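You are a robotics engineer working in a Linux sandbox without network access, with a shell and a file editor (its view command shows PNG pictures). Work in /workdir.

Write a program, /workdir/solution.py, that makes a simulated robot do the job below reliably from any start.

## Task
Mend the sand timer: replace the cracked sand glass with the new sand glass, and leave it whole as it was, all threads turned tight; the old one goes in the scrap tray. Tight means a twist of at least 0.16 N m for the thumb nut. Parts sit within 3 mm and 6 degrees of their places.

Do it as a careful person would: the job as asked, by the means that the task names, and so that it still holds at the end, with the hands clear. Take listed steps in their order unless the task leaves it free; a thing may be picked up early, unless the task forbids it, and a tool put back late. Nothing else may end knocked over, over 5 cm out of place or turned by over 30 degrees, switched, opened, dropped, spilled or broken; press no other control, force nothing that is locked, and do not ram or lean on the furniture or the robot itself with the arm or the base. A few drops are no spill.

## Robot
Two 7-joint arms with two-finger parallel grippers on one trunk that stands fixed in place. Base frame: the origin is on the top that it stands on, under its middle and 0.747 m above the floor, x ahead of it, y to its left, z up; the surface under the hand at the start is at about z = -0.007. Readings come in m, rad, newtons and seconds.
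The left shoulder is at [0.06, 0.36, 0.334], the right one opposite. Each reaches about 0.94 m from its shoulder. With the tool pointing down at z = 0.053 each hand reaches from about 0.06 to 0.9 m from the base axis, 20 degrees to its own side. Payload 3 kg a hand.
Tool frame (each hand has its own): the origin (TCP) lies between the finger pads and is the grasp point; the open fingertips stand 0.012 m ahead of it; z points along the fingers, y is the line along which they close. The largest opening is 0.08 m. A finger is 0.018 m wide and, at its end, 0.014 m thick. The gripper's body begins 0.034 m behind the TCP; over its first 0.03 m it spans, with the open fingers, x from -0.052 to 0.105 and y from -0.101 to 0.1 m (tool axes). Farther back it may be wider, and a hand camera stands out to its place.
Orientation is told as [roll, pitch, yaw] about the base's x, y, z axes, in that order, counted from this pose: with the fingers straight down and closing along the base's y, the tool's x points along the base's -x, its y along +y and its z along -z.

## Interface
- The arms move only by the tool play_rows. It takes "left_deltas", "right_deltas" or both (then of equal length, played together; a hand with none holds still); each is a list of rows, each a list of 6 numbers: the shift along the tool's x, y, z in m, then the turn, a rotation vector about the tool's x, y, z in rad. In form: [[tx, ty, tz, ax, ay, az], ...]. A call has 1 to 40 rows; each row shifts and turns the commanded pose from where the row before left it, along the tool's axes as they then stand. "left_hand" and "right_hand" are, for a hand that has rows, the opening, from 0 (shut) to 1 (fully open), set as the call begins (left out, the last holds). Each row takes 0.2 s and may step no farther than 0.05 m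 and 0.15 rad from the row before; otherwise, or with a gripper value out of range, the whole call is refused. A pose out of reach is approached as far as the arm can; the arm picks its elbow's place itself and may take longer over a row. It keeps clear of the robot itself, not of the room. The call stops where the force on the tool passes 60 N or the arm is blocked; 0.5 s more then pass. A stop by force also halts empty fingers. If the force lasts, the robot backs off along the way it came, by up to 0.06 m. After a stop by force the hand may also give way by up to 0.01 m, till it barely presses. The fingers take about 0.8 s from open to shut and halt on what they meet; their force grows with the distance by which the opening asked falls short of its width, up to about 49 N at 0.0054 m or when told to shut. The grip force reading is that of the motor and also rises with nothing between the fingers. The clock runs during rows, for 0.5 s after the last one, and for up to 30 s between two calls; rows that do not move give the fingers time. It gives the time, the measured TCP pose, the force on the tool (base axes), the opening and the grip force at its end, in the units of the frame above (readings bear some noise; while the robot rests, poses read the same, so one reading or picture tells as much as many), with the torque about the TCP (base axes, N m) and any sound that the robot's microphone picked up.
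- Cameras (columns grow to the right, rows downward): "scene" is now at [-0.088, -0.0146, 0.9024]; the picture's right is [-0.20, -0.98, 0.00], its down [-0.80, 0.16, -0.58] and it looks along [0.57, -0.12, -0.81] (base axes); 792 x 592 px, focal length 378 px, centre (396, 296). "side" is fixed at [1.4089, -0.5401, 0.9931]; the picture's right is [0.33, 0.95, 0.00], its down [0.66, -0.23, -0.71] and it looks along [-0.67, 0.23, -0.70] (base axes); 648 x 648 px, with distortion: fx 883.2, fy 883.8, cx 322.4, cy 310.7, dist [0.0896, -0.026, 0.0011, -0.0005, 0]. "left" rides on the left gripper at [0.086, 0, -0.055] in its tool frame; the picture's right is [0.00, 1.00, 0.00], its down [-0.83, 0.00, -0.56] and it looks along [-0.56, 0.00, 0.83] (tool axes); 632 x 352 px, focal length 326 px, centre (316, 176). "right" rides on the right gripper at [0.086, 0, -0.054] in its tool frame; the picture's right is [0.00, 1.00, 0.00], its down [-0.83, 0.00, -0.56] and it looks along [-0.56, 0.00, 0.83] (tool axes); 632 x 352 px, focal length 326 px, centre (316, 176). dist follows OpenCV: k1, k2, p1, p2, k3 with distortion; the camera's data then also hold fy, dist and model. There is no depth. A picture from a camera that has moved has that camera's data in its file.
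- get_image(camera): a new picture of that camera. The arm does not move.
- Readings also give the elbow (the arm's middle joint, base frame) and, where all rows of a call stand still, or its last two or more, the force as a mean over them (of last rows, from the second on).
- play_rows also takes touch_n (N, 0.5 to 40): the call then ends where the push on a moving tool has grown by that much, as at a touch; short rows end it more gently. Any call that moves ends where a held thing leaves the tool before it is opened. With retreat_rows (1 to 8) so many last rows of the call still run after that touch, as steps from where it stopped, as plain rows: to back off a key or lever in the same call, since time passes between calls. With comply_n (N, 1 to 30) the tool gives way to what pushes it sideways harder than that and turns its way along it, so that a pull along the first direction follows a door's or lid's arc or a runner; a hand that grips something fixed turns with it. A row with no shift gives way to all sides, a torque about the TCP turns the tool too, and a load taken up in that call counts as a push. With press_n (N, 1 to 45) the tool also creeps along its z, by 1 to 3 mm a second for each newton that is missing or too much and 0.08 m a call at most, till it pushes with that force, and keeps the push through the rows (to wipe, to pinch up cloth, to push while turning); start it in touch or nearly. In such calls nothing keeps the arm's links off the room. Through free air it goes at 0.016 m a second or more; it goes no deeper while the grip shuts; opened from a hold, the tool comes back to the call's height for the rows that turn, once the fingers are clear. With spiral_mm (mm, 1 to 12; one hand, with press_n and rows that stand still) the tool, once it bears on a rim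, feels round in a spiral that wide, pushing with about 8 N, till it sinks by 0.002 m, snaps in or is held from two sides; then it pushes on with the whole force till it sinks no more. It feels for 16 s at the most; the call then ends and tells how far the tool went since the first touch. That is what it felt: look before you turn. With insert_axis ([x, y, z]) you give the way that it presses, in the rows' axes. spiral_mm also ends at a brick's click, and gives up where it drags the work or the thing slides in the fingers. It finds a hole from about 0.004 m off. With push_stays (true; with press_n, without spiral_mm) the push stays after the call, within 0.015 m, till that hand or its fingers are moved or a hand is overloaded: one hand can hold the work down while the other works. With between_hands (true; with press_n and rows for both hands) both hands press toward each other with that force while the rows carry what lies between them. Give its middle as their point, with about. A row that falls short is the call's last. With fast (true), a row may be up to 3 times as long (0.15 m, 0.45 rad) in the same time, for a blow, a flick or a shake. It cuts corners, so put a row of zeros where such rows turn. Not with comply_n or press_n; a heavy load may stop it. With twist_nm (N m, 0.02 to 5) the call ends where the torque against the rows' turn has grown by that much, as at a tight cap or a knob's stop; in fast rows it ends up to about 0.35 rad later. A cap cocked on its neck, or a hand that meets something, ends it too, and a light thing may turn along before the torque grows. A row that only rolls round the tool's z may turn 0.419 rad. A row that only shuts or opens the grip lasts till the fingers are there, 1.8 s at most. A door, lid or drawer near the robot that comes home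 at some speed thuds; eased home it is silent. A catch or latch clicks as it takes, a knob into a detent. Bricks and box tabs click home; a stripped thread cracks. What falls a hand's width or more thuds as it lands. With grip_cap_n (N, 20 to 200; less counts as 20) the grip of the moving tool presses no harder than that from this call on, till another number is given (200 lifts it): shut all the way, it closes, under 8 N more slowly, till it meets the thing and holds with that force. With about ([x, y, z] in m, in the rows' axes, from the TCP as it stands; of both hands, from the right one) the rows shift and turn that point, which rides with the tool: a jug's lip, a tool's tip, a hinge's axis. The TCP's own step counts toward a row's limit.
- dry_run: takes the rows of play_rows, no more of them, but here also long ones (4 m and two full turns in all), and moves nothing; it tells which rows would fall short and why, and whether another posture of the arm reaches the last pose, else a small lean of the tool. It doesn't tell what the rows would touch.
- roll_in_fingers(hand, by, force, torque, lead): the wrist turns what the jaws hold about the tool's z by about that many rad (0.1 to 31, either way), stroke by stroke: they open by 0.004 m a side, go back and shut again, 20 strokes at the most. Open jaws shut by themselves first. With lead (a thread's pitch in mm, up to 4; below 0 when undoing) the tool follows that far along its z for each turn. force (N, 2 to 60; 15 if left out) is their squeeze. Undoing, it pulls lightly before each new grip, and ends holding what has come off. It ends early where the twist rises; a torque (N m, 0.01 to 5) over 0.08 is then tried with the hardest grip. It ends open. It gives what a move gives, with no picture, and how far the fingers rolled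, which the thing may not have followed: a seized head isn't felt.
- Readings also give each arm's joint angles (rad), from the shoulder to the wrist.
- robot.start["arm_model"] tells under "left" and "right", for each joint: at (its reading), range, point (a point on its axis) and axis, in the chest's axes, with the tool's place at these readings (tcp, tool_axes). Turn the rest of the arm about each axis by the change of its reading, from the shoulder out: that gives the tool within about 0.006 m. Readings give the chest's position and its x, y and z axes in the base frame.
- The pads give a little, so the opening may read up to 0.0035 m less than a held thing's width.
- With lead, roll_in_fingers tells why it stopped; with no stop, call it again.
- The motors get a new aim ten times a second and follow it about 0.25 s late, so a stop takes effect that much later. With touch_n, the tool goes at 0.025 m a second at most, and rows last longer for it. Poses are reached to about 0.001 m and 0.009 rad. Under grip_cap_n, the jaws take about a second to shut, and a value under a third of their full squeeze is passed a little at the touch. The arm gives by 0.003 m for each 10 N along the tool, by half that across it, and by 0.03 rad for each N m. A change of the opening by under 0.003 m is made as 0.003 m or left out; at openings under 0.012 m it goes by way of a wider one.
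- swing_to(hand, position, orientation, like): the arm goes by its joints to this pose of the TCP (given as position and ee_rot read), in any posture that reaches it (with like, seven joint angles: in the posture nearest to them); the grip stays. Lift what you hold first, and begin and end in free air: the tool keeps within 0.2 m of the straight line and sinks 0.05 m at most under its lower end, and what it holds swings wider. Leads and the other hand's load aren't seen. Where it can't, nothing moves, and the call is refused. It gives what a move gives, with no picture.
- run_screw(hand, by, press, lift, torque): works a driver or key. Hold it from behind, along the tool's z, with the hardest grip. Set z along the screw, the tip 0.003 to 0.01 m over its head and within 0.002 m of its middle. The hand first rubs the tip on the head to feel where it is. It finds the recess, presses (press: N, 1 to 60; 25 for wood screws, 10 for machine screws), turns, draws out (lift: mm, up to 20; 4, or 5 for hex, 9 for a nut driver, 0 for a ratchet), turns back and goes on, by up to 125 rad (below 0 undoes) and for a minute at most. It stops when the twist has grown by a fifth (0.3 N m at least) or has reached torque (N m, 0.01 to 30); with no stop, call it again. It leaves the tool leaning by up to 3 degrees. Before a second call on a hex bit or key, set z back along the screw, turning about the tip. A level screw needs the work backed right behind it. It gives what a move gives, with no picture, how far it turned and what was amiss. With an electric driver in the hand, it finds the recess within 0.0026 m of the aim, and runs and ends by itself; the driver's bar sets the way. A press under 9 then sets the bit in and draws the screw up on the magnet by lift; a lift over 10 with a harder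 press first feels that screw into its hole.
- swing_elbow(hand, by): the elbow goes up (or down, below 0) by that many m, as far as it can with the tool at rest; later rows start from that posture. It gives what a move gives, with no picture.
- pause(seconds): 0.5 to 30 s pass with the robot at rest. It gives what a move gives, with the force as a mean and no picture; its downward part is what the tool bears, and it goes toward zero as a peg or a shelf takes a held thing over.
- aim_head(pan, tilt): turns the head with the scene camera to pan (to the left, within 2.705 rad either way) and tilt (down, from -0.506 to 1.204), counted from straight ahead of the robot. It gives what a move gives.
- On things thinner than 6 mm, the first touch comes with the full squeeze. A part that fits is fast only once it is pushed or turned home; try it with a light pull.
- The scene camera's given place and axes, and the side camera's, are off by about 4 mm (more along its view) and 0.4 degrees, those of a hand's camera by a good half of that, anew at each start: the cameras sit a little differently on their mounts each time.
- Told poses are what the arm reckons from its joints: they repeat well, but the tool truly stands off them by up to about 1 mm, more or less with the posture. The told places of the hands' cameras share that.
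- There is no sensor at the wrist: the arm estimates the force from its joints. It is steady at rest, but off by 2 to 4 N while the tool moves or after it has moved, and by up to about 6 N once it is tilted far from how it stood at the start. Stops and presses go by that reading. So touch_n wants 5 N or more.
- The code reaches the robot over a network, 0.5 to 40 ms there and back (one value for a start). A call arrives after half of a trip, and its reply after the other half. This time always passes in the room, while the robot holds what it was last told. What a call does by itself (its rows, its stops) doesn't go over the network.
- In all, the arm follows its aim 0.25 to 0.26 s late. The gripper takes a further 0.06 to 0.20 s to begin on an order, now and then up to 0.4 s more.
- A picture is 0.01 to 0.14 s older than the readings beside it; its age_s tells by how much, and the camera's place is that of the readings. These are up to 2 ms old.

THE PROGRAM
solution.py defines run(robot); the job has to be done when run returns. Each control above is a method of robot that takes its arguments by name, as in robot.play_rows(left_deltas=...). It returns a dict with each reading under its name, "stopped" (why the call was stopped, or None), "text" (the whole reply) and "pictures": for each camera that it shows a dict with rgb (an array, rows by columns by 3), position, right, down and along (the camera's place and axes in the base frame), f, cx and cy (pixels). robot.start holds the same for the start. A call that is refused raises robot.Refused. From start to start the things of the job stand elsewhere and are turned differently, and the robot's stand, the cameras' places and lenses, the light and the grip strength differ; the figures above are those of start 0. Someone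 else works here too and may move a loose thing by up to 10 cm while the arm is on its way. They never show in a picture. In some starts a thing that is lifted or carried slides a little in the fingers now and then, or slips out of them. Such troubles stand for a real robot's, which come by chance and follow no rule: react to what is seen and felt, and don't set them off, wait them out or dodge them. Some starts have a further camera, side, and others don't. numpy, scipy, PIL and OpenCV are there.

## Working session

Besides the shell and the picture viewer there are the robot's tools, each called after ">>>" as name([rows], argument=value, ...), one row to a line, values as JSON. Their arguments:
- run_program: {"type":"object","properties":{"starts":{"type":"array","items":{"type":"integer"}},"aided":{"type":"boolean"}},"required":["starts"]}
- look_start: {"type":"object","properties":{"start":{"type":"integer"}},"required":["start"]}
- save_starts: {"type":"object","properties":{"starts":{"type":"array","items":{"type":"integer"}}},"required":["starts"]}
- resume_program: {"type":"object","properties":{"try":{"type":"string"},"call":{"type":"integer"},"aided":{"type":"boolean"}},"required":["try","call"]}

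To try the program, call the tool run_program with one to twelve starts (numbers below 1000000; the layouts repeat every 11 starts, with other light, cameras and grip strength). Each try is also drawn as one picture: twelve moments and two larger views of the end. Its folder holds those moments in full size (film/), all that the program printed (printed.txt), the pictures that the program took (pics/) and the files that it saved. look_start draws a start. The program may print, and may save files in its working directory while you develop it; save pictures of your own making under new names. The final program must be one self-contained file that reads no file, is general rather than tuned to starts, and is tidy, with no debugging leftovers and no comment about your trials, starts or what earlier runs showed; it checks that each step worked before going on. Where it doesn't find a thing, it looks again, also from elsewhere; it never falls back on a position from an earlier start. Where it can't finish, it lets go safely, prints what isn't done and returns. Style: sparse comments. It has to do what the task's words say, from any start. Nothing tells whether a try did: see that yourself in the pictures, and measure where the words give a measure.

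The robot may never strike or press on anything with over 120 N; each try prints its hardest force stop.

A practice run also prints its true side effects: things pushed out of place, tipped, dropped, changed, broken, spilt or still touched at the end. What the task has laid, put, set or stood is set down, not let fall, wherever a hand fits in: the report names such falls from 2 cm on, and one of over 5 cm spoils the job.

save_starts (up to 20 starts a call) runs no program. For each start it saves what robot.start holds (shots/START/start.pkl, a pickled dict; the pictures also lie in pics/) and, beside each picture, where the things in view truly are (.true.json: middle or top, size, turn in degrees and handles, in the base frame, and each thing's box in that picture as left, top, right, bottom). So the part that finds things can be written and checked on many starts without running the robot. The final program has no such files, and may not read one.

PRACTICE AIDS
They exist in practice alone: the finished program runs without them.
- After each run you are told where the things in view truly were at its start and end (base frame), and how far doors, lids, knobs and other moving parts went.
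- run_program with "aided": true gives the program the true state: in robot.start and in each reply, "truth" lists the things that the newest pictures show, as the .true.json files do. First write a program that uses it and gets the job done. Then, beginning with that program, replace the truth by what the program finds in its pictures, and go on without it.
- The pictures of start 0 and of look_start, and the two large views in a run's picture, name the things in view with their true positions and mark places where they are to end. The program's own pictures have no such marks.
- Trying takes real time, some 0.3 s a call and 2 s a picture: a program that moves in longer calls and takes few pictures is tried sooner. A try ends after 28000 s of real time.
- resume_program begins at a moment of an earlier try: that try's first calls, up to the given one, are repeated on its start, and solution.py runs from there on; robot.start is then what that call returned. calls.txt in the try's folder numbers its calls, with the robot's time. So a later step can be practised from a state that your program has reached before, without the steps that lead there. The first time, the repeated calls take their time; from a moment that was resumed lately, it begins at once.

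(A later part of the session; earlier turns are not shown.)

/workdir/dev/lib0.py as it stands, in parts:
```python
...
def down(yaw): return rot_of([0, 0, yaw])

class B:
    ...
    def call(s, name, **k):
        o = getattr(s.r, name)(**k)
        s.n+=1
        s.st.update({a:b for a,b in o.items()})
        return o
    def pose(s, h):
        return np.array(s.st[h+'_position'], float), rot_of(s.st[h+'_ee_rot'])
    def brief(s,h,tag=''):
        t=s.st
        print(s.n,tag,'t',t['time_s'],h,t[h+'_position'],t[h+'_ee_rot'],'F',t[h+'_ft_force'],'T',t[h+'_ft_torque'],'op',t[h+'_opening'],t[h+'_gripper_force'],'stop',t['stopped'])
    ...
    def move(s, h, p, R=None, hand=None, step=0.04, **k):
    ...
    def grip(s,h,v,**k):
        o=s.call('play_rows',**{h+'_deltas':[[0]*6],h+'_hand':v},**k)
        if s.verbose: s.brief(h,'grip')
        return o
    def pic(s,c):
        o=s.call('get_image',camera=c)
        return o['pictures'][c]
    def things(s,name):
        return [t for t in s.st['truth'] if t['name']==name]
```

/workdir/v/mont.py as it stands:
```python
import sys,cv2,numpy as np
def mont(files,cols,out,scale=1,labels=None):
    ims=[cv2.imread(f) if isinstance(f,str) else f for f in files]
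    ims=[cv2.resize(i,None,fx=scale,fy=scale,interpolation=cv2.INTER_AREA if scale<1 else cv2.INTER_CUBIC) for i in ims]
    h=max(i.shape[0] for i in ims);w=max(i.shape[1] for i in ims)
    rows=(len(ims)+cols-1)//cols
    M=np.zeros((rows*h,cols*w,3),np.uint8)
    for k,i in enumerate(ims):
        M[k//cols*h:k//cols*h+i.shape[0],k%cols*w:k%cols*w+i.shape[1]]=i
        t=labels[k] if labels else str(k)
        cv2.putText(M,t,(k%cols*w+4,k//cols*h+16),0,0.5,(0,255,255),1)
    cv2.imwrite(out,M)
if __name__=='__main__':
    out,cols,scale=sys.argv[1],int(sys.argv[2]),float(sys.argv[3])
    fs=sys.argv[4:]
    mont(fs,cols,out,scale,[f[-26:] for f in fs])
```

```bash
cd /workdir; d=$(ls -d runs/* | tail -1); head -22 $d/printed.txt; ls $d/pics/*png
```

```text
1 swing t 2.7 right [0.5467, -0.079, 0.2382] [-0.005, 1.082, -1.554] F [-2.2, -0.7, 1.3] T [-0.15, 0.1, -0.09] op 0.08 0.0 stop None
    []
[0.002, 0.18, 0.295, 2.274, 1.391, 0.995, 0.812]
2 move [ 0.5464 -0.0488  0.0879] t 4.0 right [0.5465, -0.048, 0.0869] [0.005, 1.084, -1.543] F [-1.9, -1.8, 1.3] T [-0.04, 0.15, -0.14] op 0.032 0.1 stop None
4 move [0.545 0.013 0.055] t 5.4 right [0.5449, 0.0116, 0.0553] [0.007, 1.087, -1.544] F [-1.4, -3.4, 0.5] T [0.22, 0.16, -0.14] op 0.032 0.0 stop None
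[0.108, 0.71, 0.386, 2.028, 1.607, 0.749, 0.469]
5 grip t 6.6 right [0.5448, 0.0123, 0.0557] [0.003, 1.084, -1.546] F [-1.6, -2.3, 0.2] T [0.19, 0.15, -0.14] op 0.0099 63.4 stop None
    [('timer fra', [0.544, 0.065, 0.083], 61.0, 4), ('top plate', [0.544, 0.07, 0.161], 61.0, 4), ('thumb nut', [0.504, 0.092, 0.167], 61.0, 4), ('thumb nut', [0.545, 0.026, 0.172], 62.0, 4), ('thumb nut', [0.582, 0.094, 0.167], 61.0, 4), ('cracked s', [0.544, 0.066, 0.086], 61.0, 4)]
8 move [0.545 0.013 0.25 ] t 9.2 left [0.5445, 0.0127, 0.2505] [0.002, 0.005, -1.201] F [-0.7, 0.5, 1.4] T [-0.16, -0.2, -0.09] op 0.034 0.1 stop None
9 move [0.545 0.013 0.172] t 10.5 left [0.5453, 0.0129, 0.1744] [-0.002, -0.003, -1.197] F [-3.9, -0.1, 7.8] T [-0.04, -0.14, 0.1] op 0.0338 0.0 stop None
    ["left joints allow a turn about the tool's z of: [1.047, -0.524]"]
left hand would fall short: row 2, 3, 4, 5, 6, 7, 8, 9, 10, 11, 12, 13 (row 2: the arm would meet the other arm; short by 0.0 m and 0.14 rad; another posture of the arm reaches the last pose)
13 grip t 16.2 left [0.5451, 0.0122, 0.1747] [-0.003, -0.009, -1.215] F [-2.6, 0.0, 6.8] T [0.18, -0.36, -0.18] op 0.0265 63.6 stop None
    [('timer fra', [0.542, 0.064, 0.084], 63.0, 3), ('top plate', [0.541, 0.069, 0.162], 63.0, 3), ('thumb nut', [0.501, 0.09, 0.167], 63.0, 3), ('thumb nut', [0.543, 0.024, 0.171], 59.0, 3), ('thumb nut', [0.579, 0.094, 0.168], 63.0, 3), ('cracked s', [0.542, 0.066, 0.086], 63.0, 3)]
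15 turn t 17.2 left [0.5447, 0.0125, 0.1747] [-0.003, -0.009, -1.159] F [-4.2, 1.3, 8.1] T [-0.38, 0.04, -1.74] op 0.0267 62.4 stop None
15  t 17.2 right [0.5443, 0.0127, 0.0552] [-0.047, 1.098, -1.543] F [3.7, -2.0, 0.8] T [0.84, 0.87, 1.35] op 0.0101 63.0 stop None
    [('timer fra', [0.539, 0.064, 0.084], 65.0, 3), ('top plate', [0.538, 0.069, 0.162], 65.0, 3), ('thumb nut', [0.497, 0.088, 0.167], 65.0, 3), ('thumb nut', [0.542, 0.025, 0.171], 61.0, 3), ('thumb nut', [0.575, 0.095, 0.168], 65.0, 3), ('cracked s', [0.539, 0.066, 0.086], 65.0, 3)]
16 turn t 18.1 left [0.5446, 0.0123, 0.175] [0.004, -0.005, -1.064] F [-7.1, 2.3, 8.7] T [0.29, -0.3, -1.81] op 0.0267 63.3 stop None
16  t 18.1 right [0.544, 0.0128, 0.0554] [-0.077, 1.106, -1.569] F [3.8, -1.9, 0.6] T [0.74, 1.45, 1.28] op 0.0106 63.0 stop None
    [('timer fra', [0.538, 0.064, 0.084], 66.0, 4), ('top plate', [0.536, 0.069, 0.162], 66.0, 4), ('thumb nut', [0.494, 0.087, 0.167], 66.0, 4), ('thumb nut', [0.541, 0.025, 0.171], 63.0, 4), ('thumb nut', [0.572, 0.096, 0.168], 66.0, 4), ('cracked s', [0.538, 0.066, 0.087], 66.0, 4)]
17 turn t 19.1 left [0.544, 0.012, 0.1759] [0.016, -0.002, -0.934] F [-7.2, 1.7, 12.6] T [0.44, -0.29, -0.95] op 0.0223 62.7 stop None
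17  t 19.1 right [0.5438, 0.0126, 0.0559] [-0.154, 1.098, -1.66] F [2.7, -2.0, 0.8] T [0.92, 2.34, 0.54] op 0.012 62.8 stop None
runs/004_start3/pics/000_left.png
runs/004_start3/pics/000_right.png
runs/004_start3/pics/000_scene.png
runs/004_start3/pics/000_side.png
runs/004_start3/pics/003_right.png
runs/004_start3/pics/007_right.png
runs/004_start3/pics/008_side.png
runs/004_start3/pics/012_side.png
runs/004_start3/pics/013_scene.png
runs/004_start3/pics/017_left.png
runs/004_start3/pics/023_right.png
runs/004_start3/pics/026_right.png
runs/004_start3/pics/028_right.png
runs/004_start3/pics/030_right.png
runs/004_start3/pics/031_side.png
```

```bash
cd /workdir; d=runs/004_start3/pics; python3 v/mont.py v/a.png 3 0.9 $d/{008_side,012_side,013_scene,003_right,007_right,017_left}.png
```

```text
(no output)
```

View /workdir/v/a.png

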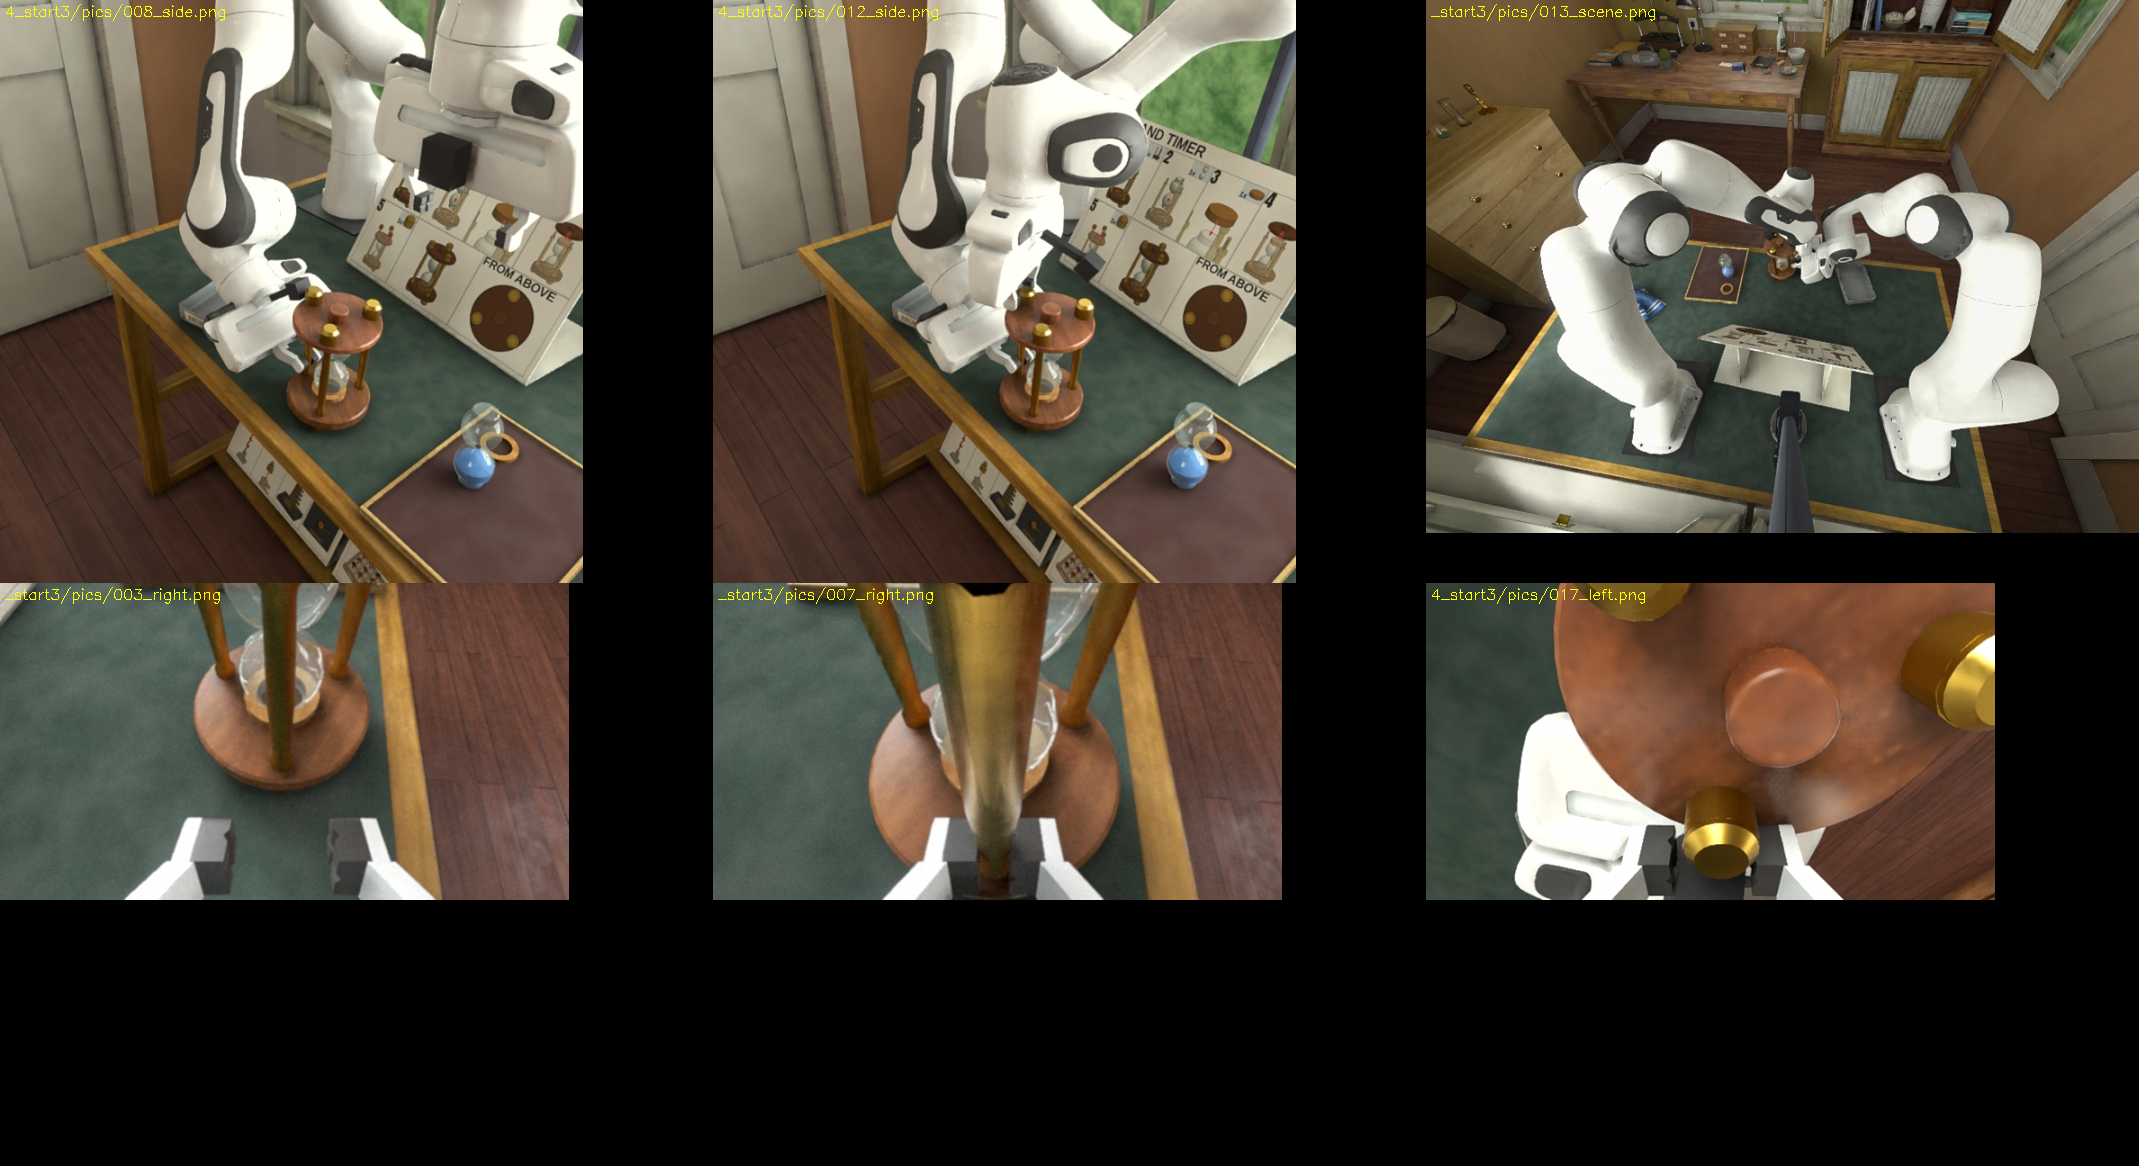

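```bash
cd /workdir/dev && cat > e4.py <<'E'
def tr(b,k=None):
    T=b.st['truth']
    print('      ',[(t['name'][:5],t.get('centre'),t['yaw'],t.get('tilt')) for t in T if t['name'] in('timer frame','thumb nut')][:2])
def extra(o):
    L=[l for l in o['text'].split('\n') if not l.startswith(('right_','chest','head','left_','time'))]
    print('   ',L)
def run(robot):
    b=B(robot)
    c=np.array(b.things('timer frame')[0]['centre'])
    h='left' if c[1]>0 else 'right'
    o='right' if h=='left' else 'left'
    p,R=b.pose(o); b.move(o,[0.4,0.45 if o=='left' else -0.45,0.42],R)
    sg=1 if h=='right' else -1
    n=np.array(b.things('thumb nut')[0]['centre'])
    u=(c-n); u[2]=0; u/=np.linalg.norm(u)
    def play(rows,tag,hand=None,**k):
        a={h+'_deltas':[[float(v) for v in r] for r in rows]}
        if hand is not None: a[h+'_hand']=hand
        r=b.call('play_rows',**a,**k); b.brief(h,tag); return r
    def shift(d,n=2):
        R=b.pose(h)[1]; return [np.r_[R.T@np.array(d)/n,0,0,0]]*n
    def rewind(dz=0,first=[]):
        q=b.st[h+'_joint angles'][6]
        a=(1.9-q) if h=='right' else (q+3.45)
        m=math.ceil(abs(a)/0.41)
        return first+[[0,0,0,0,0,a/m]]*m
    b.move(h,[n[0],n[1],n[2]+0.07],down(0),hand=0.375)
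    play(rewind(),'rewind')
    yaw=b.st[h+'_ee_rot'][2]
    b.move(h,[n[0],n[1],n[2]+0.02],down(yaw))
    b.move(h,[n[0],n[1],n[2]+0.006],down(yaw),step=0.01)
    b.grip(h,0); tr(b)
    play(shift(u*0.001+[0,0,-0.007],3)+[[0]*6]*2,'press'); tr(b)
    for i in range(5):
        play([[0,0,0,0,0,-0.01]],'t'); tr(b)
    for i in range(3):
        play([[0,0,0,0,0,-0.05]]*2,'t'); tr(b)
    play(shift(-u*0.001+[0,0,0.007],3)+[[0]*6]*2,'unpress'); tr(b)
    tot=0.35
    for k in range(12):
        q=b.st[h+'_joint angles'][6]
        a=(q+3.45) if h=='right' else (1.9-q)
        m=math.ceil(a/0.41)
        play([[0,0,-0.001*a/m/6.283,0,0,-a/m]]*m,'undo'); tot+=a; print('turns',tot/6.283); tr(b)
        z=b.st[h+'_position'][2]
        play([[0,0,-0.002,0,0,0]]*2+[[0]*6]*2,'pull'); tr(b)
        if b.st['truth'] and b.things('timer frame')[0]['tilt']==0 and b.things('thumb nut')[0]['centre'][2]-n[2]>tot/6.283*0.001+0.003 and b.things('timer frame')[0]['centre'][2]<c[2]+0.001: break
        play([[0,0,0.002,0,0,0]]*2,'back')
        play(rewind(first=[[0]*6]),'rewind',hand=0.375)
        b.grip(h,0)
    p,R=b.pose(h)
    b.move(h,p+[0,0,0.03],R,step=0.01); b.pic(h); tr(b)
    b.move(h,p+[0,0,0.06],R,step=0.01); b.pic(h); b.pic('side')
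E
cat lib0.py e4.py > ../solution.py
```

```text
(no output)
```

>>> run_program(starts=[3,0,6], aided=true)

```text
start 3: the program ran to its end; ended at 97 s after 58 calls; force stops 0; side effects: timer nut0 is still touched; picture: runs/005_start3/film.png
truly, at the start (base frame, m): timer frame middle [0.544, 0.058, 0.081], turned 61.0 degrees; new sand glass middle [0.501, 0.269, 0.062], turned -107.0 degrees; top plate middle [0.544, 0.058, 0.16], turned 61.0 degrees; thumb nut middle [0.504, 0.079, 0.167], turned 61.0 degrees; thumb nut middle [0.545, 0.013, 0.167], turned 61.0 degrees; thumb nut middle [0.582, 0.081, 0.167], turned 61.0 degrees; cracked sand glass middle [0.544, 0.058, 0.084], turned 61.0 degrees; scrap tray top [0.497, -0.222, 0.0], turned 103.0 degrees; scrap tray middle [0.497, -0.222, 0.011], turned 103.0 degrees; spares board middle [0.509, 0.312, 0.003], turned 89.0 degrees
truly, at the end (base frame, m): timer frame middle [0.546, 0.063, 0.081], turned 67.0 degrees; new sand glass middle [0.501, 0.269, 0.062], turned -107.0 degrees; top plate middle [0.546, 0.063, 0.16], turned 67.0 degrees; thumb nut middle [0.505, 0.081, 0.239], turned -37.0 degrees; thumb nut middle [0.552, 0.019, 0.167], turned 67.0 degrees; thumb nut middle [0.582, 0.091, 0.167], turned 67.0 degrees; cracked sand glass middle [0.547, 0.063, 0.084], turned 67.0 degrees; scrap tray top [0.497, -0.222, 0.0], turned 103.0 degrees; spares board middle [0.509, 0.312, 0.003], turned 89.0 degrees; timer leaflet middle [0.173, 0.021, 0.129], turned 83.0 degrees; scrap tray middle [0.497, -0.222, 0.011], turned 103.0 degrees
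279802641
       [('timer', [0.545, 0.062, 0.081], 65.0, 0), ('thumb', [0.505, 0.081, 0.172], 79.0, 0)]
43 pull t 74.5 left [0.5039, 0.0795, 0.182] [0.014, 0.0, 1.278] F [0.0, 0.5, -10.7] T [0.02, 0.37, 0.01] op 0.0225 62.7 stop None
       [('timer', [0.544, 0.063, 0.082], 65.0, 1), ('thumb', [0.504, 0.082, 0.173], 78.0, 1)]
44 back t 75.5 left [0.5037, 0.0794, 0.1813] [0.004, 0.0, 1.277] F [-2.9, 1.1, -3.1] T [-0.08, 0.01, 0.01] op 0.0225 62.9 stop None
45 rewind t 79.0 left [0.5042, 0.0793, 0.1817] [0.0, 0.005, 2.27] F [-1.8, -1.7, 1.1] T [-0.01, -0.38, 0.07] op 0.0306 0.0 stop None
46 grip t 80.2 left [0.5042, 0.0795, 0.1816] [0.002, 0.004, 2.283] F [-1.6, -0.6, 3.0] T [-0.05, -0.36, 0.05] op 0.023 63.2 stop None
47 undo t 83.3 left [0.5044, 0.0792, 0.1823] [0.0, 0.0, 1.281] F [1.4, -2.2, 0.8] T [0.02, -0.17, -0.03] op 0.023 63.0 stop None
turns 5.875059684863918
       [('timer', [0.546, 0.063, 0.081], 67.0, 0), ('thumb', [0.505, 0.081, 0.172], 21.0, 0)]
48 pull t 84.7 left [0.5036, 0.0796, 0.1834] [0.012, -0.002, 1.276] F [-1.0, -0.7, -9.3] T [0.2, 0.12, -0.02] op 0.023 62.8 stop None
       [('timer', [0.544, 0.064, 0.082], 67.0, 1), ('thumb', [0.504, 0.081, 0.173], 21.0, 1)]
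49 back t 85.6 left [0.5036, 0.0795, 0.1829] [0.005, 0.0, 1.274] F [-1.7, -0.4, -0.7] T [0.11, 0.01, -0.01] op 0.023 62.6 stop None
50 rewind t 89.2 left [0.5039, 0.0798, 0.1822] [-0.002, 0.002, 2.271] F [-0.3, -1.4, -0.9] T [0.13, -0.11, -0.08] op 0.0299 0.1 stop None
51 grip t 90.1 left [0.5041, 0.08, 0.1823] [0.0, 0.001, 2.281] F [0.6, -1.7, 0.3] T [0.21, -0.12, -0.13] op 0.0223 63.8 stop None
52 undo t 93.2 left [0.5042, 0.0797, 0.1838] [-0.004, 0.003, 1.274] F [0.5, -0.4, 0.0] T [-0.12, -0.06, -0.04] op 0.0223 62.5 stop None
turns 6.714945089925195
       [('timer', [0.546, 0.063, 0.081], 67.0, 0), ('thumb', [0.505, 0.081, 0.174], -37.0, 0)]
53 pull t 94.6 left [0.5038, 0.079, 0.1881] [-0.004, 0.002, 1.271] F [-1.6, -2.0, -0.4] T [0.07, -0.23, -0.11] op 0.0223 62.5 stop None
       [('timer', [0.546, 0.063, 0.081], 67.0, 0), ('thumb', [0.504, 0.081, 0.178], -37.0, 0)]
54 move [0.5038 0.079  0.2181] t 95.7 left [0.5035, 0.0795, 0.2176] [-0.002, 0.002, 1.271] F [-0.3, -1.8, -1.7] T [0.12, -0.06, -0.1] op 0.0223 63.0 stop None
       [('timer', [0.546, 0.063, 0.081], 67.0, 0), ('thumb', [0.504, 0.081, 0.208], -37.0, 0)]
56 move [0.5038 0.079  0.2481] t 97.1 left [0.5042, 0.0794, 0.2485] [-0.004, 0.002, 1.271] F [1.0, -1.0, -1.5] T [0.02, 0.05, -0.15] op 0.0223 63.2 stop None

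start 0: the program ran to its end; ended at 96 s after 58 calls; force stops 0; side effects: timer nut0 is still touched; picture: runs/005_start0/film.png
truly, at the start (base frame, m): timer frame middle [0.501, -0.275, 0.078], turned 107.0 degrees; new sand glass middle [0.351, 0.007, 0.059], turned 42.0 degrees; top plate middle [0.501, -0.275, 0.157], turned 107.0 degrees; thumb nut middle [0.458, -0.288, 0.164], turned 107.0 degrees; thumb nut middle [0.534, -0.306, 0.164], turned 107.0 degrees; thumb nut middle [0.511, -0.232, 0.164], turned 107.0 degrees; cracked sand glass middle [0.501, -0.275, 0.081], turned 107.0 degrees; scrap tray top [0.726, -0.397, -0.003], turned 141.0 degrees; timer leaflet middle [0.331, -0.377, 0.126], turned 131.0 degrees
truly, at the end (base frame, m): timer frame middle [0.483, -0.326, 0.078], turned 31.0 degrees; new sand glass middle [0.351, 0.007, 0.059], turned 42.0 degrees; top plate middle [0.483, -0.326, 0.157], turned 31.0 degrees; thumb nut middle [0.46, -0.287, 0.234], turned -157.0 degrees; thumb nut middle [0.462, -0.366, 0.164], turned 31.0 degrees; thumb nut middle [0.528, -0.325, 0.164], turned 31.0 degrees; cracked sand glass middle [0.484, -0.325, 0.081], turned 31.0 degrees; scrap tray top [0.726, -0.397, -0.003], turned 141.0 degrees; timer leaflet middle [0.326, -0.38, 0.126], turned 130.0 degrees; scrap tray middle [0.726, -0.397, 0.008], turned 141.0 degrees
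, 31.0, 0), ('thumb', [0.459, -0.288, 0.169], -36.0, 0)]
43 pull t 74.2 right [0.4583, -0.2882, 0.1788] [-0.014, -0.005, -2.752] F [0.3, 0.6, -10.0] T [0.15, 0.39, -0.17] op 0.0229 48.9 stop None
       [('timer', [0.481, -0.325, 0.079], 31.0, 1), ('thumb', [0.459, -0.288, 0.17], -36.0, 1)]
44 back t 75.2 right [0.4587, -0.2873, 0.1776] [-0.004, 0.0, -2.752] F [0.3, 2.2, -2.2] T [-0.01, 0.29, -0.05] op 0.0229 48.4 stop None
45 rewind t 78.7 right [0.4583, -0.2879, 0.1781] [0.002, -0.002, -1.721] F [-0.1, 0.4, 1.4] T [-0.12, 0.18, -0.18] op 0.0299 0.0 stop None
46 grip t 79.6 right [0.4583, -0.2879, 0.1781] [0.0, 0.0, -1.718] F [-0.2, 0.4, 1.8] T [-0.09, 0.16, -0.25] op 0.0227 48.9 stop None
47 undo t 82.8 right [0.4582, -0.2885, 0.1788] [-0.002, 0.002, -2.76] F [0.5, -1.2, -1.6] T [0.06, 0.15, -0.09] op 0.0227 48.8 stop None
turns 5.863918510265797
       [('timer', [0.483, -0.326, 0.078], 32.0, 0), ('thumb', [0.459, -0.288, 0.169], -96.0, 0)]
48 pull t 84.1 right [0.4582, -0.2883, 0.18] [-0.014, 0.0, -2.759] F [0.1, -0.8, -9.0] T [0.35, 0.41, -0.13] op 0.0227 49.0 stop None
       [('timer', [0.482, -0.325, 0.079], 31.0, 1), ('thumb', [0.459, -0.288, 0.17], -96.0, 1)]
49 back t 85.0 right [0.4587, -0.2874, 0.1795] [-0.007, 0.002, -2.759] F [-0.2, 1.1, -1.1] T [0.12, 0.26, -0.1] op 0.0227 49.3 stop None
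50 rewind t 88.5 right [0.4585, -0.2878, 0.1793] [0.003, 0.0, -1.722] F [0.9, 1.2, -0.4] T [-0.22, 0.01, -0.15] op 0.0296 0.2 stop None
51 grip t 89.4 right [0.4588, -0.2877, 0.1794] [0.004, 0.0, -1.721] F [2.7, 0.3, 0.2] T [-0.15, 0.11, -0.09] op 0.0222 49.1 stop None
52 undo t 92.5 right [0.4583, -0.2883, 0.1804] [0.003, 0.004, -2.756] F [-0.5, -1.8, 0.2] T [0.14, 0.16, -0.21] op 0.0222 49.4 stop None
turns 6.698551647302244
       [('timer', [0.484, -0.327, 0.078], 32.0, 0), ('thumb', [0.46, -0.288, 0.17], -155.0, 0)]
53 pull t 93.9 right [0.4583, -0.2876, 0.1845] [0.001, 0.002, -2.76] F [0.2, 0.4, -0.3] T [0.0, 0.11, -0.27] op 0.0222 49.0 stop None
       [('timer', [0.483, -0.326, 0.078], 31.0, 0), ('thumb', [0.46, -0.287, 0.174], -155.0, 0)]
54 move [ 0.4583 -0.2876  0.2145] t 95.0 right [0.458, -0.288, 0.2151] [0.001, 0.002, -2.76] F [1.0, -0.7, -1.6] T [0.25, 0.15, -0.21] op 0.0222 48.8 stop None
       [('timer', [0.483, -0.326, 0.078], 31.0, 0), ('thumb', [0.46, -0.287, 0.205], -155.0, 0)]
56 move [ 0.4583 -0.2876  0.2445] t 96.1 right [0.459, -0.2871, 0.2442] [0.001, 0.002, -2.76] F [0.4, 0.4, -0.7] T [-0.09, 0.18, -0.16] op 0.022 48.9 stop None

start 6: the program ran to its end; ended at 98 s after 58 calls; force stops 0; side effects: timer nut0 is still touched; picture: runs/005_start6/film.png
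truly, at the start (base frame, m): timer frame middle [0.425, -0.062, 0.077], turned 112.0 degrees; new sand glass middle [0.54, 0.219, 0.058], turned 4.0 degrees; top plate middle [0.425, -0.062, 0.155], turned 112.0 degrees; thumb nut middle [0.383, -0.079, 0.162], turned 112.0 degrees; thumb nut middle [0.46, -0.089, 0.162], turned 112.0 degrees; thumb nut middle [0.431, -0.017, 0.162], turned 112.0 degrees; cracked sand glass middle [0.425, -0.062, 0.08], turned 112.0 degrees; scrap tray top [0.502, -0.276, -0.004], turned 67.0 degrees; scrap tray middle [0.502, -0.276, 0.007], turned 67.0 degrees; spares board middle [0.516, 0.294, -0.001], turned 82.0 degrees; timer leaflet middle [0.192, 0.068, 0.125], turned 81.0 degrees
truly, at the end (base frame, m): timer frame middle [0.426, -0.074, 0.077], turned 96.0 degrees; new sand glass middle [0.54, 0.219, 0.058], turned 4.0 degrees; top plate middle [0.426, -0.074, 0.155], turned 96.0 degrees; thumb nut middle [0.381, -0.078, 0.233], turned -22.0 degrees; thumb nut middle [0.453, -0.11, 0.162], turned 96.0 degrees; thumb nut middle [0.444, -0.033, 0.162], turned 96.0 degrees; cracked sand glass middle [0.426, -0.074, 0.08], turned 97.0 degrees; scrap tray top [0.502, -0.276, -0.004], turned 67.0 degrees; timer leaflet middle [0.192, 0.068, 0.125], turned 81.0 degrees; scrap tray middle [0.502, -0.276, 0.007], turned 67.0 degrees; polishing cloth middle [0.359, 0.565, 0.019], its own corners [[0.374, 0.549, -0.007], [0.343, 0.658, 0.0], [0.332, 0.507, 0.044], [0.33, 0.448, -0.007]], 19% lying open
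 -0.078, 0.167], 89.0, 0)]
43 pull t 75.5 right [0.3825, -0.0785, 0.1784] [-0.009, -0.007, -2.171] F [-2.1, 0.4, -8.0] T [0.06, 0.13, -0.14] op 0.0221 57.9 stop None
       [('timer', [0.427, -0.074, 0.08], 95.0, 0), ('thumb', [0.383, -0.078, 0.17], 89.0, 0)]
44 back t 76.4 right [0.3827, -0.0782, 0.1755] [-0.007, -0.002, -2.171] F [-3.0, -0.3, -6.3] T [0.08, -0.01, 0.03] op 0.0221 58.5 stop None
45 rewind t 80.0 right [0.383, -0.0789, 0.176] [-0.002, 0.002, -1.215] F [-1.5, 0.1, -3.4] T [0.1, -0.1, -0.11] op 0.0301 0.1 stop None
46 grip t 80.9 right [0.3829, -0.0787, 0.176] [-0.002, 0.002, -1.21] F [-3.2, 0.0, -2.3] T [0.16, -0.17, 0.0] op 0.0227 58.3 stop None
47 undo t 84.0 right [0.3824, -0.078, 0.1773] [-0.007, -0.003, -2.187] F [-1.5, 0.6, -5.1] T [0.02, -0.02, -0.03] op 0.0227 58.1 stop None
turns 5.939996816807258
       [('timer', [0.426, -0.073, 0.077], 96.0, 0), ('thumb', [0.382, -0.077, 0.169], 34.0, 0)]
48 pull t 85.4 right [0.3828, -0.0787, 0.1797] [-0.011, -0.005, -2.189] F [-1.3, 0.0, -7.7] T [0.07, 0.21, -0.07] op 0.0227 57.9 stop None
       [('timer', [0.425, -0.075, 0.079], 96.0, 2), ('thumb', [0.383, -0.078, 0.171], 33.0, 2)]
49 back t 86.3 right [0.3826, -0.0784, 0.1778] [-0.003, 0.007, -2.189] F [-1.1, -0.9, -0.7] T [0.17, -0.04, -0.11] op 0.0227 58.0 stop None
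50 rewind t 89.8 right [0.3821, -0.0788, 0.1772] [0.002, -0.001, -1.22] F [-3.3, -2.4, -3.0] T [0.38, -0.25, 0.09] op 0.0298 0.0 stop None
51 grip t 90.8 right [0.3821, -0.0789, 0.1772] [0.002, 0.002, -1.213] F [-2.7, -2.2, -3.1] T [0.34, -0.19, 0.02] op 0.0221 58.1 stop None
52 undo t 93.9 right [0.3822, -0.0789, 0.1783] [-0.007, 0.0, -2.182] F [-4.3, 0.5, -1.7] T [-0.05, -0.37, -0.05] op 0.0221 58.0 stop None
turns 6.785771128441827
       [('timer', [0.426, -0.074, 0.077], 96.0, 0), ('thumb', [0.382, -0.079, 0.169], -22.0, 0)]
53 pull t 95.3 right [0.3822, -0.0789, 0.1821] [-0.007, 0.0, -2.183] F [-2.3, -0.2, -2.8] T [0.09, -0.13, -0.02] op 0.0221 58.2 stop None
       [('timer', [0.426, -0.074, 0.077], 96.0, 0), ('thumb', [0.382, -0.079, 0.173], -22.0, 0)]
54 move [ 0.3822 -0.0789  0.2121] t 96.4 right [0.3822, -0.0784, 0.2133] [-0.007, 0.0, -2.183] F [-2.2, -1.6, -3.7] T [0.23, -0.06, -0.04] op 0.0221 58.5 stop None
       [('timer', [0.426, -0.074, 0.077], 96.0, 0), ('thumb', [0.382, -0.078, 0.204], -22.0, 0)]
56 move [ 0.3822 -0.0789  0.2421] t 97.6 right [0.3815, -0.0788, 0.2418] [-0.007, 0.0, -2.183] F [-3.2, -1.4, -5.0] T [0.21, -0.2, -0.08] op 0.0221 58.0 stop None
```

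```bash
cd /workdir; d=$(ls -d runs/* | tail -3|head -1); echo $d; cat $d/printed.txt | cut -c1-170 | sed 's/stop None//; s/, /,/g' | head -90
```

```text
runs/005_start0
1 move [0.4  0.45 0.42] t 3.9 left [0.4011,0.4497,0.4196] [0.0,0.0,-0.002] F [-0.4,0.6,-0.7] T [-0.02,0.01,-0.03] op 0.08 0.0 
2 move [ 0.458 -0.288  0.234] t 5.8 right [0.4575,-0.2872,0.2344] [0.0,0.003,0.002] F [0.2,-0.3,0.2] T [0.07,-0.05,-0.18] op 0.0303 0.2 
3 rewind t 7.3 right [0.4576,-0.2881,0.2346] [0.0,0.0,-1.789] F [-0.9,0.7,-0.7] T [-0.05,-0.01,-0.12] op 0.0303 0.0 
4 move [ 0.458 -0.288  0.184] t 8.2 right [0.4581,-0.2876,0.1831] [-0.002,0.0,-1.78] F [-0.4,0.4,-0.2] T [0.01,-0.01,0.13] op 0.0303 0.0 
5 move [ 0.458 -0.288  0.17 ] t 9.1 right [0.4587,-0.2875,0.1703] [0.0,0.0,-1.789] F [0.1,0.5,-0.1] T [-0.04,0.04,-0.14] op 0.0303 0.1 
6 grip t 10.1 right [0.4586,-0.2876,0.1703] [0.0,0.0,-1.789] F [-0.8,-0.4,-0.2] T [-0.23,0.0,-0.22] op 0.0225 49.4 
       [('timer',[0.501,-0.276,0.078],107.0,0),('thumb',[0.458,-0.289,0.164],107.0,0)]
7 press t 11.6 right [0.4601,-0.2875,0.1703] [0.0,0.0,-1.789] F [-4.0,-0.1,16.6] T [-0.12,-0.12,-0.14] op 0.0225 49.2 
       [('timer',[0.503,-0.275,0.078],107.0,0),('thumb',[0.46,-0.288,0.164],107.0,0)]
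8 t t 12.3 right [0.4601,-0.2875,0.1703] [0.002,0.0,-1.784] F [-4.5,-1.1,17.8] T [-0.23,0.08,-0.18] op 0.0225 49.1 
       [('timer',[0.503,-0.275,0.078],107.0,0),('thumb',[0.46,-0.288,0.164],107.0,0)]
9 t t 13.0 right [0.4601,-0.2875,0.1703] [0.002,0.0,-1.777] F [-3.5,-0.7,17.9] T [-0.17,0.19,-0.15] op 0.0225 49.3 
       [('timer',[0.503,-0.275,0.078],107.0,0),('thumb',[0.46,-0.288,0.164],108.0,0)]
10 t t 13.7 right [0.4601,-0.2875,0.1703] [0.002,0.0,-1.768] F [-4.6,-0.8,17.8] T [-0.34,-0.09,-0.17] op 0.0225 48.9 
       [('timer',[0.503,-0.275,0.078],107.0,0),('thumb',[0.46,-0.288,0.164],108.0,0)]
11 t t 14.4 right [0.4601,-0.2875,0.1703] [0.002,0.0,-1.758] F [-4.9,-0.6,18.0] T [-0.27,-0.04,-0.15] op 0.0225 49.1 
       [('timer',[0.503,-0.275,0.078],107.0,0),('thumb',[0.46,-0.288,0.164],109.0,0)]
12 t t 15.1 right [0.4601,-0.2875,0.1703] [0.002,0.0,-1.747] F [-4.3,-0.8,18.7] T [-0.27,0.24,-0.19] op 0.0225 49.0 
       [('timer',[0.503,-0.275,0.078],107.0,0),('thumb',[0.46,-0.288,0.164],109.0,0)]
13 t t 16.0 right [0.4601,-0.2875,0.1703] [0.002,-0.001,-1.646] F [-4.3,-1.1,19.1] T [-0.2,0.29,-0.22] op 0.0225 48.9 
       [('timer',[0.503,-0.275,0.078],107.0,0),('thumb',[0.46,-0.288,0.164],115.0,0)]
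14 t t 16.9 right [0.4601,-0.2875,0.1703] [0.002,-0.002,-1.544] F [-4.4,-1.8,19.2] T [-0.19,0.27,-0.18] op 0.0225 49.0 
       [('timer',[0.503,-0.275,0.078],107.0,0),('thumb',[0.46,-0.288,0.164],121.0,0)]
15 t t 17.9 right [0.4601,-0.2875,0.1703] [0.002,-0.004,-1.449] F [-3.9,-0.8,18.3] T [-0.26,0.44,-0.15] op 0.0225 49.1 
       [('timer',[0.503,-0.275,0.078],107.0,0),('thumb',[0.46,-0.288,0.164],127.0,0)]
16 unpress t 19.4 right [0.4585,-0.288,0.1706] [0.0,-0.004,-1.449] F [1.0,-0.1,-0.2] T [-0.22,0.24,-0.17] op 0.0225 49.2 
       [('timer',[0.501,-0.276,0.078],107.0,0),('thumb',[0.458,-0.289,0.164],127.0,0)]
17 undo t 22.6 right [0.4581,-0.2878,0.1712] [0.0,-0.002,-2.723] F [1.1,0.0,-2.5] T [0.03,0.37,-0.04] op 0.0224 48.9 
turns 0.8518223778449785
       [('timer',[0.5,-0.275,0.078],107.0,0),('thumb',[0.457,-0.288,0.164],54.0,0)]
18 pull t 23.9 right [0.4581,-0.2882,0.1722] [0.0,-0.007,-2.724] F [0.7,1.0,-9.8] T [-0.06,0.48,-0.1] op 0.0224 49.1 
       [('timer',[0.5,-0.276,0.079],107.0,1),('thumb',[0.457,-0.289,0.165],54.0,1)]
19 back t 24.8 right [0.4584,-0.2886,0.1717] [-0.002,0.002,-2.725] F [-1.0,-0.6,-1.7] T [-0.01,0.34,-0.08] op 0.0224 48.9 
20 rewind t 28.3 right [0.4583,-0.2882,0.1719] [0.004,-0.004,-1.729] F [0.4,0.6,-0.4] T [-0.04,0.02,-0.03] op 0.0304 0.1 
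21 grip t 29.2 right [0.4582,-0.2883,0.1719] [0.002,-0.004,-1.717] F [-0.2,0.7,-0.6] T [-0.09,0.02,-0.03] op 0.0226 49.2 
22 undo t 32.3 right [0.4581,-0.2877,0.1726] [0.004,-0.002,-2.737] F [-0.3,1.2,0.3] T [-0.1,0.02,-0.21] op 0.0226 49.4 
turns 1.6894795479866305
       [('timer',[0.499,-0.275,0.078],108.0,0),('thumb',[0.456,-0.288,0.165],-5.0,0)]
23 pull t 33.7 right [0.4583,-0.2883,0.174] [0.002,-0.01,-2.74] F [-0.6,-0.1,-8.0] T [-0.2,0.25,-0.21] op 0.0226 49.1 
       [('timer',[0.498,-0.275,0.079],108.0,1),('thumb',[0.457,-0.289,0.166],-6.0,1)]
24 back t 34.6 right [0.4581,-0.2883,0.1736] [0.005,-0.004,-2.74] F [-2.3,-0.5,0.1] T [-0.26,0.08,-0.19] op 0.0226 48.9 
25 rewind t 38.1 right [0.4584,-0.2878,0.1728] [0.002,-0.005,-1.705] F [-1.0,-0.4,0.0] T [0.05,0.06,-0.12] op 0.0294 0.1 
26 grip t 39.0 right [0.4583,-0.2881,0.1727] [0.002,0.003,-1.705] F [-0.1,-1.7,-0.2] T [0.04,0.11,-0.17] op 0.023 49.4 
27 undo t 42.9 right [0.4582,-0.2881,0.1737] [0.0,0.002,-2.745] F [0.8,0.4,-1.7] T [0.17,0.1,-0.13] op 0.023 49.2 
turns 2.522998567563266
       [('timer',[0.496,-0.276,0.078],108.0,0),('thumb',[0.453,-0.29,0.166],-102.0,0)]
28 pull t 44.2 right [0.4584,-0.2884,0.176] [-0.002,-0.005,-2.745] F [-0.1,-0.2,-8.5] T [0.14,0.37,-0.25] op 0.023 49.0 
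       [('timer',[0.493,-0.277,0.079],108.0,2),('thumb',[0.453,-0.291,0.169],-102.0,2)]
29 back t 45.1 right [0.4582,-0.2885,0.1755] [-0.002,0.002,-2.745] F [-2.6,-1.3,1.6] T [0.19,0.18,-0.27] op 0.023 48.8 
30 rewind t 49.4 right [0.4581,-0.2876,0.1743] [0.002,0.002,-1.712] F [0.8,0.7,-1.1] T [-0.13,-0.03,-0.18] op 0.03 0.4 
31 grip t 50.3 right [0.4583,-0.2876,0.1742] [0.002,0.002,-1.712] F [1.7,0.7,-1.4] T [-0.05,-0.06,-0.17] op 0.0229 48.9 
32 undo t 53.4 right [0.458,-0.2876,0.175] [0.0,0.002,-2.749] F [0.8,0.7,-2.2] T [-0.09,0.24,-0.11] op 0.0229 48.7 
turns 3.3582683431481777
       [('timer',[0.48,-0.327,0.078],29.0,0),('thumb',[0.458,-0.288,0.167],81.0,0)]
33 pull t 54.7 right [0.4582,-0.2879,0.1761] [-0.012,-0.002,-2.75] F [0.6,0.4,-9.8] T [0.22,0.44,-0.2] op 0.0229 49.6 
       [('timer',[0.479,-0.326,0.079],29.0,1),('thumb',[0.458,-0.288,0.168],81.0,1)]
34 back t 55.6 right [0.4585,-0.2874,0.1757] [-0.005,0.002,-2.751] F [0.0,2.7,-0.8] T [-0.06,0.16,-0.11] op 0.0229 48.6 
35 rewind t 59.1 right [0.4582,-0.2877,0.1752] [0.0,0.0,-1.722] F [0.9,1.4,-0.4] T [-0.21,0.17,-0.12] op 0.0299 0.0 
36 grip t 60.0 right [0.4584,-0.2876,0.1752] [0.0,0.0,-1.712] F [1.4,1.4,0.0] T [-0.19,0.14,-0.1] op 0.0222 48.9 
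37 undo t 63.2 right [0.4583,-0.2875,0.1762] [-0.002,-0.002,-2.747] F [-0.1,-0.6,-0.8] T [0.15,-0.23,-0.18] op 0.0222 49.1 
turns 4.193697278370205
       [('timer',[0.481,-0.327,0.078],29.0,0),('thumb',[0.459,-0.287,0.168],22.0,0)]
38 pull t 64.5 right [0.4584,-0.2878,0.1773] [-0.014,-0.004,-2.751] F [-0.4,-0.4,-9.9] T [0.48,0.1,-0.19] op 0.0222 49.0 
       [('timer',[0.48,-0.326,0.079],29.0,1),('thumb',[0.459,-0.288,0.169],22.0,1)]
39 back t 65.4 right [0.4587,-0.2879,0.1761] [-0.002,0.0,-2.749] F [0.3,1.5,-2.8] T [0.23,0.11,-0.08] op 0.0222 49.1 
40 rewind t 68.9 right [0.4587,-0.2883,0.1764] [0.0,-0.003,-1.726] F [-0.1,0.0,1.2] T [-0.1,-0.12,-0.13] op 0.0302 0.0 
41 grip t 69.8 right [0.4589,-0.2883,0.1765] [-0.002,-0.003,-1.726] F [0.6,0.2,1.5] T [-0.03,-0.1,-0.17] op 0.0229 49.2 
42 undo t 72.9 right [0.4581,-0.2879,0.1777] [-0.004,-0.002,-2.749] F [-0.3,1.1,-1.0] T [-0.18,0.09,-0.06] op 0.0229 48.8 
turns 5.029762852140697
       [('timer',[0.482,-0.326,0.078],31.0,0),('thumb',[0.459,-0.288,0.169],-36.0,0)]
43 pull t 74.2 right [0.4583,-0.2882,0.1788] [-0.014,-0.005,-2.752] F [0.3,0.6,-10.0] T [0.15,0.39,-0.17] op 0.0229 48.9 
       [('timer',[0.481,-0.325,0.079],31.0,1),('thumb',[0.459,-0.288,0.17],-36.0,1)]
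44 back t 75.2 right [0.4587,-0.2873,0.1776] [-0.004,0.0,-2.752] F [0.3,2.2,-2.2] T [-0.01,0.29,-0.05] op 0.0229 48.4 
45 rewind t 78.7 right [0.4583,-0.2879,0.1781] [0.002,-0.002,-1.721] F [-0.1,0.4,1.4] T [-0.12,0.18,-0.18] op 0.0299 0.0 
46 grip t 79.6 right [0.4583,-0.2879,0.1781] [0.0,0.0,-1.718] F [-0.2,0.4,1.8] T [-0.09,0.16,-0.25] op 0.0227 48.9 
47 undo t 82.8 right [0.4582,-0.2885,0.1788] [-0.002,0.002,-2.76] F [0.5,-1.2,-1.6] T [0.06,0.15,-0.09] op 0.0227 48.8 
turns 5.863918510265797
       [('timer',[0.483,-0.326,0.078],32.0,0),('thumb',[0.459,-0.288,0.169],-96.0,0)]
48 pull t 84.1 right [0.4582,-0.2883,0.18] [-0.014,0.0,-2.759] F [0.1,-0.8,-9.0] T [0.35,0.41,-0.13] op 0.0227 49.0 
       [('timer',[0.482,-0.325,0.079],31.0,1),('thumb',[0.459,-0.288,0.17],-96.0,1)]
49 back t 85.0 right [0.4587,-0.2874,0.1795] [-0.007,0.002,-2.759] F [-0.2,1.1,-1.1] T [0.12,0.26,-0.1] op 0.0227 49.3 
50 rewind t 88.5 right [0.4585,-0.2878,0.1793] [0.003,0.0,-1.722] F [0.9,1.2,-0.4] T [-0.22,0.01,-0.15] op 0.0296 0.2 
51 grip t 89.4 right [0.4588,-0.2877,0.1794] [0.004,0.0,-1.721] F [2.7,0.3,0.2] T [-0.15,0.11,-0.09] op 0.0222 49.1 
52 undo t 92.5 right [0.4583,-0.2883,0.1804] [0.003,0.004,-2.756] F [-0.5,-1.8,0.2] T [0.14,0.16,-0.21] op 0.0222 49.4 
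turns 6.698551647302244
       [('timer',[0.484,-0.327,0.078],32.0,0),('thumb',[0.46,-0.288,0.17],-155.0,0)]
53 pull t 93.9 right [0.4583,-0.2876,0.1845] [0.001,0.002,-2.76] F [0.2,0.4,-0.3] T [0.0,0.11,-0.27] op 0.0222 49.0 
       [('timer',[0.483,-0.326,0.078],31.0,0),('thumb',[0.46,-0.287,0.174],-155.0,0)]
54 move [ 0.4583 -0.2876  0.2145] t 95.0 right [0.458,-0.288,0.2151] [0.001,0.002,-2.76] F [1.0,-0.7,-1.6] T [0.25,0.15,-0.21] op 0.0222 48.8 
       [('timer',[0.483,-0.326,0.078],31.0,0),('thumb',[0.46,-0.287,0.205],-155.0,0)]
```

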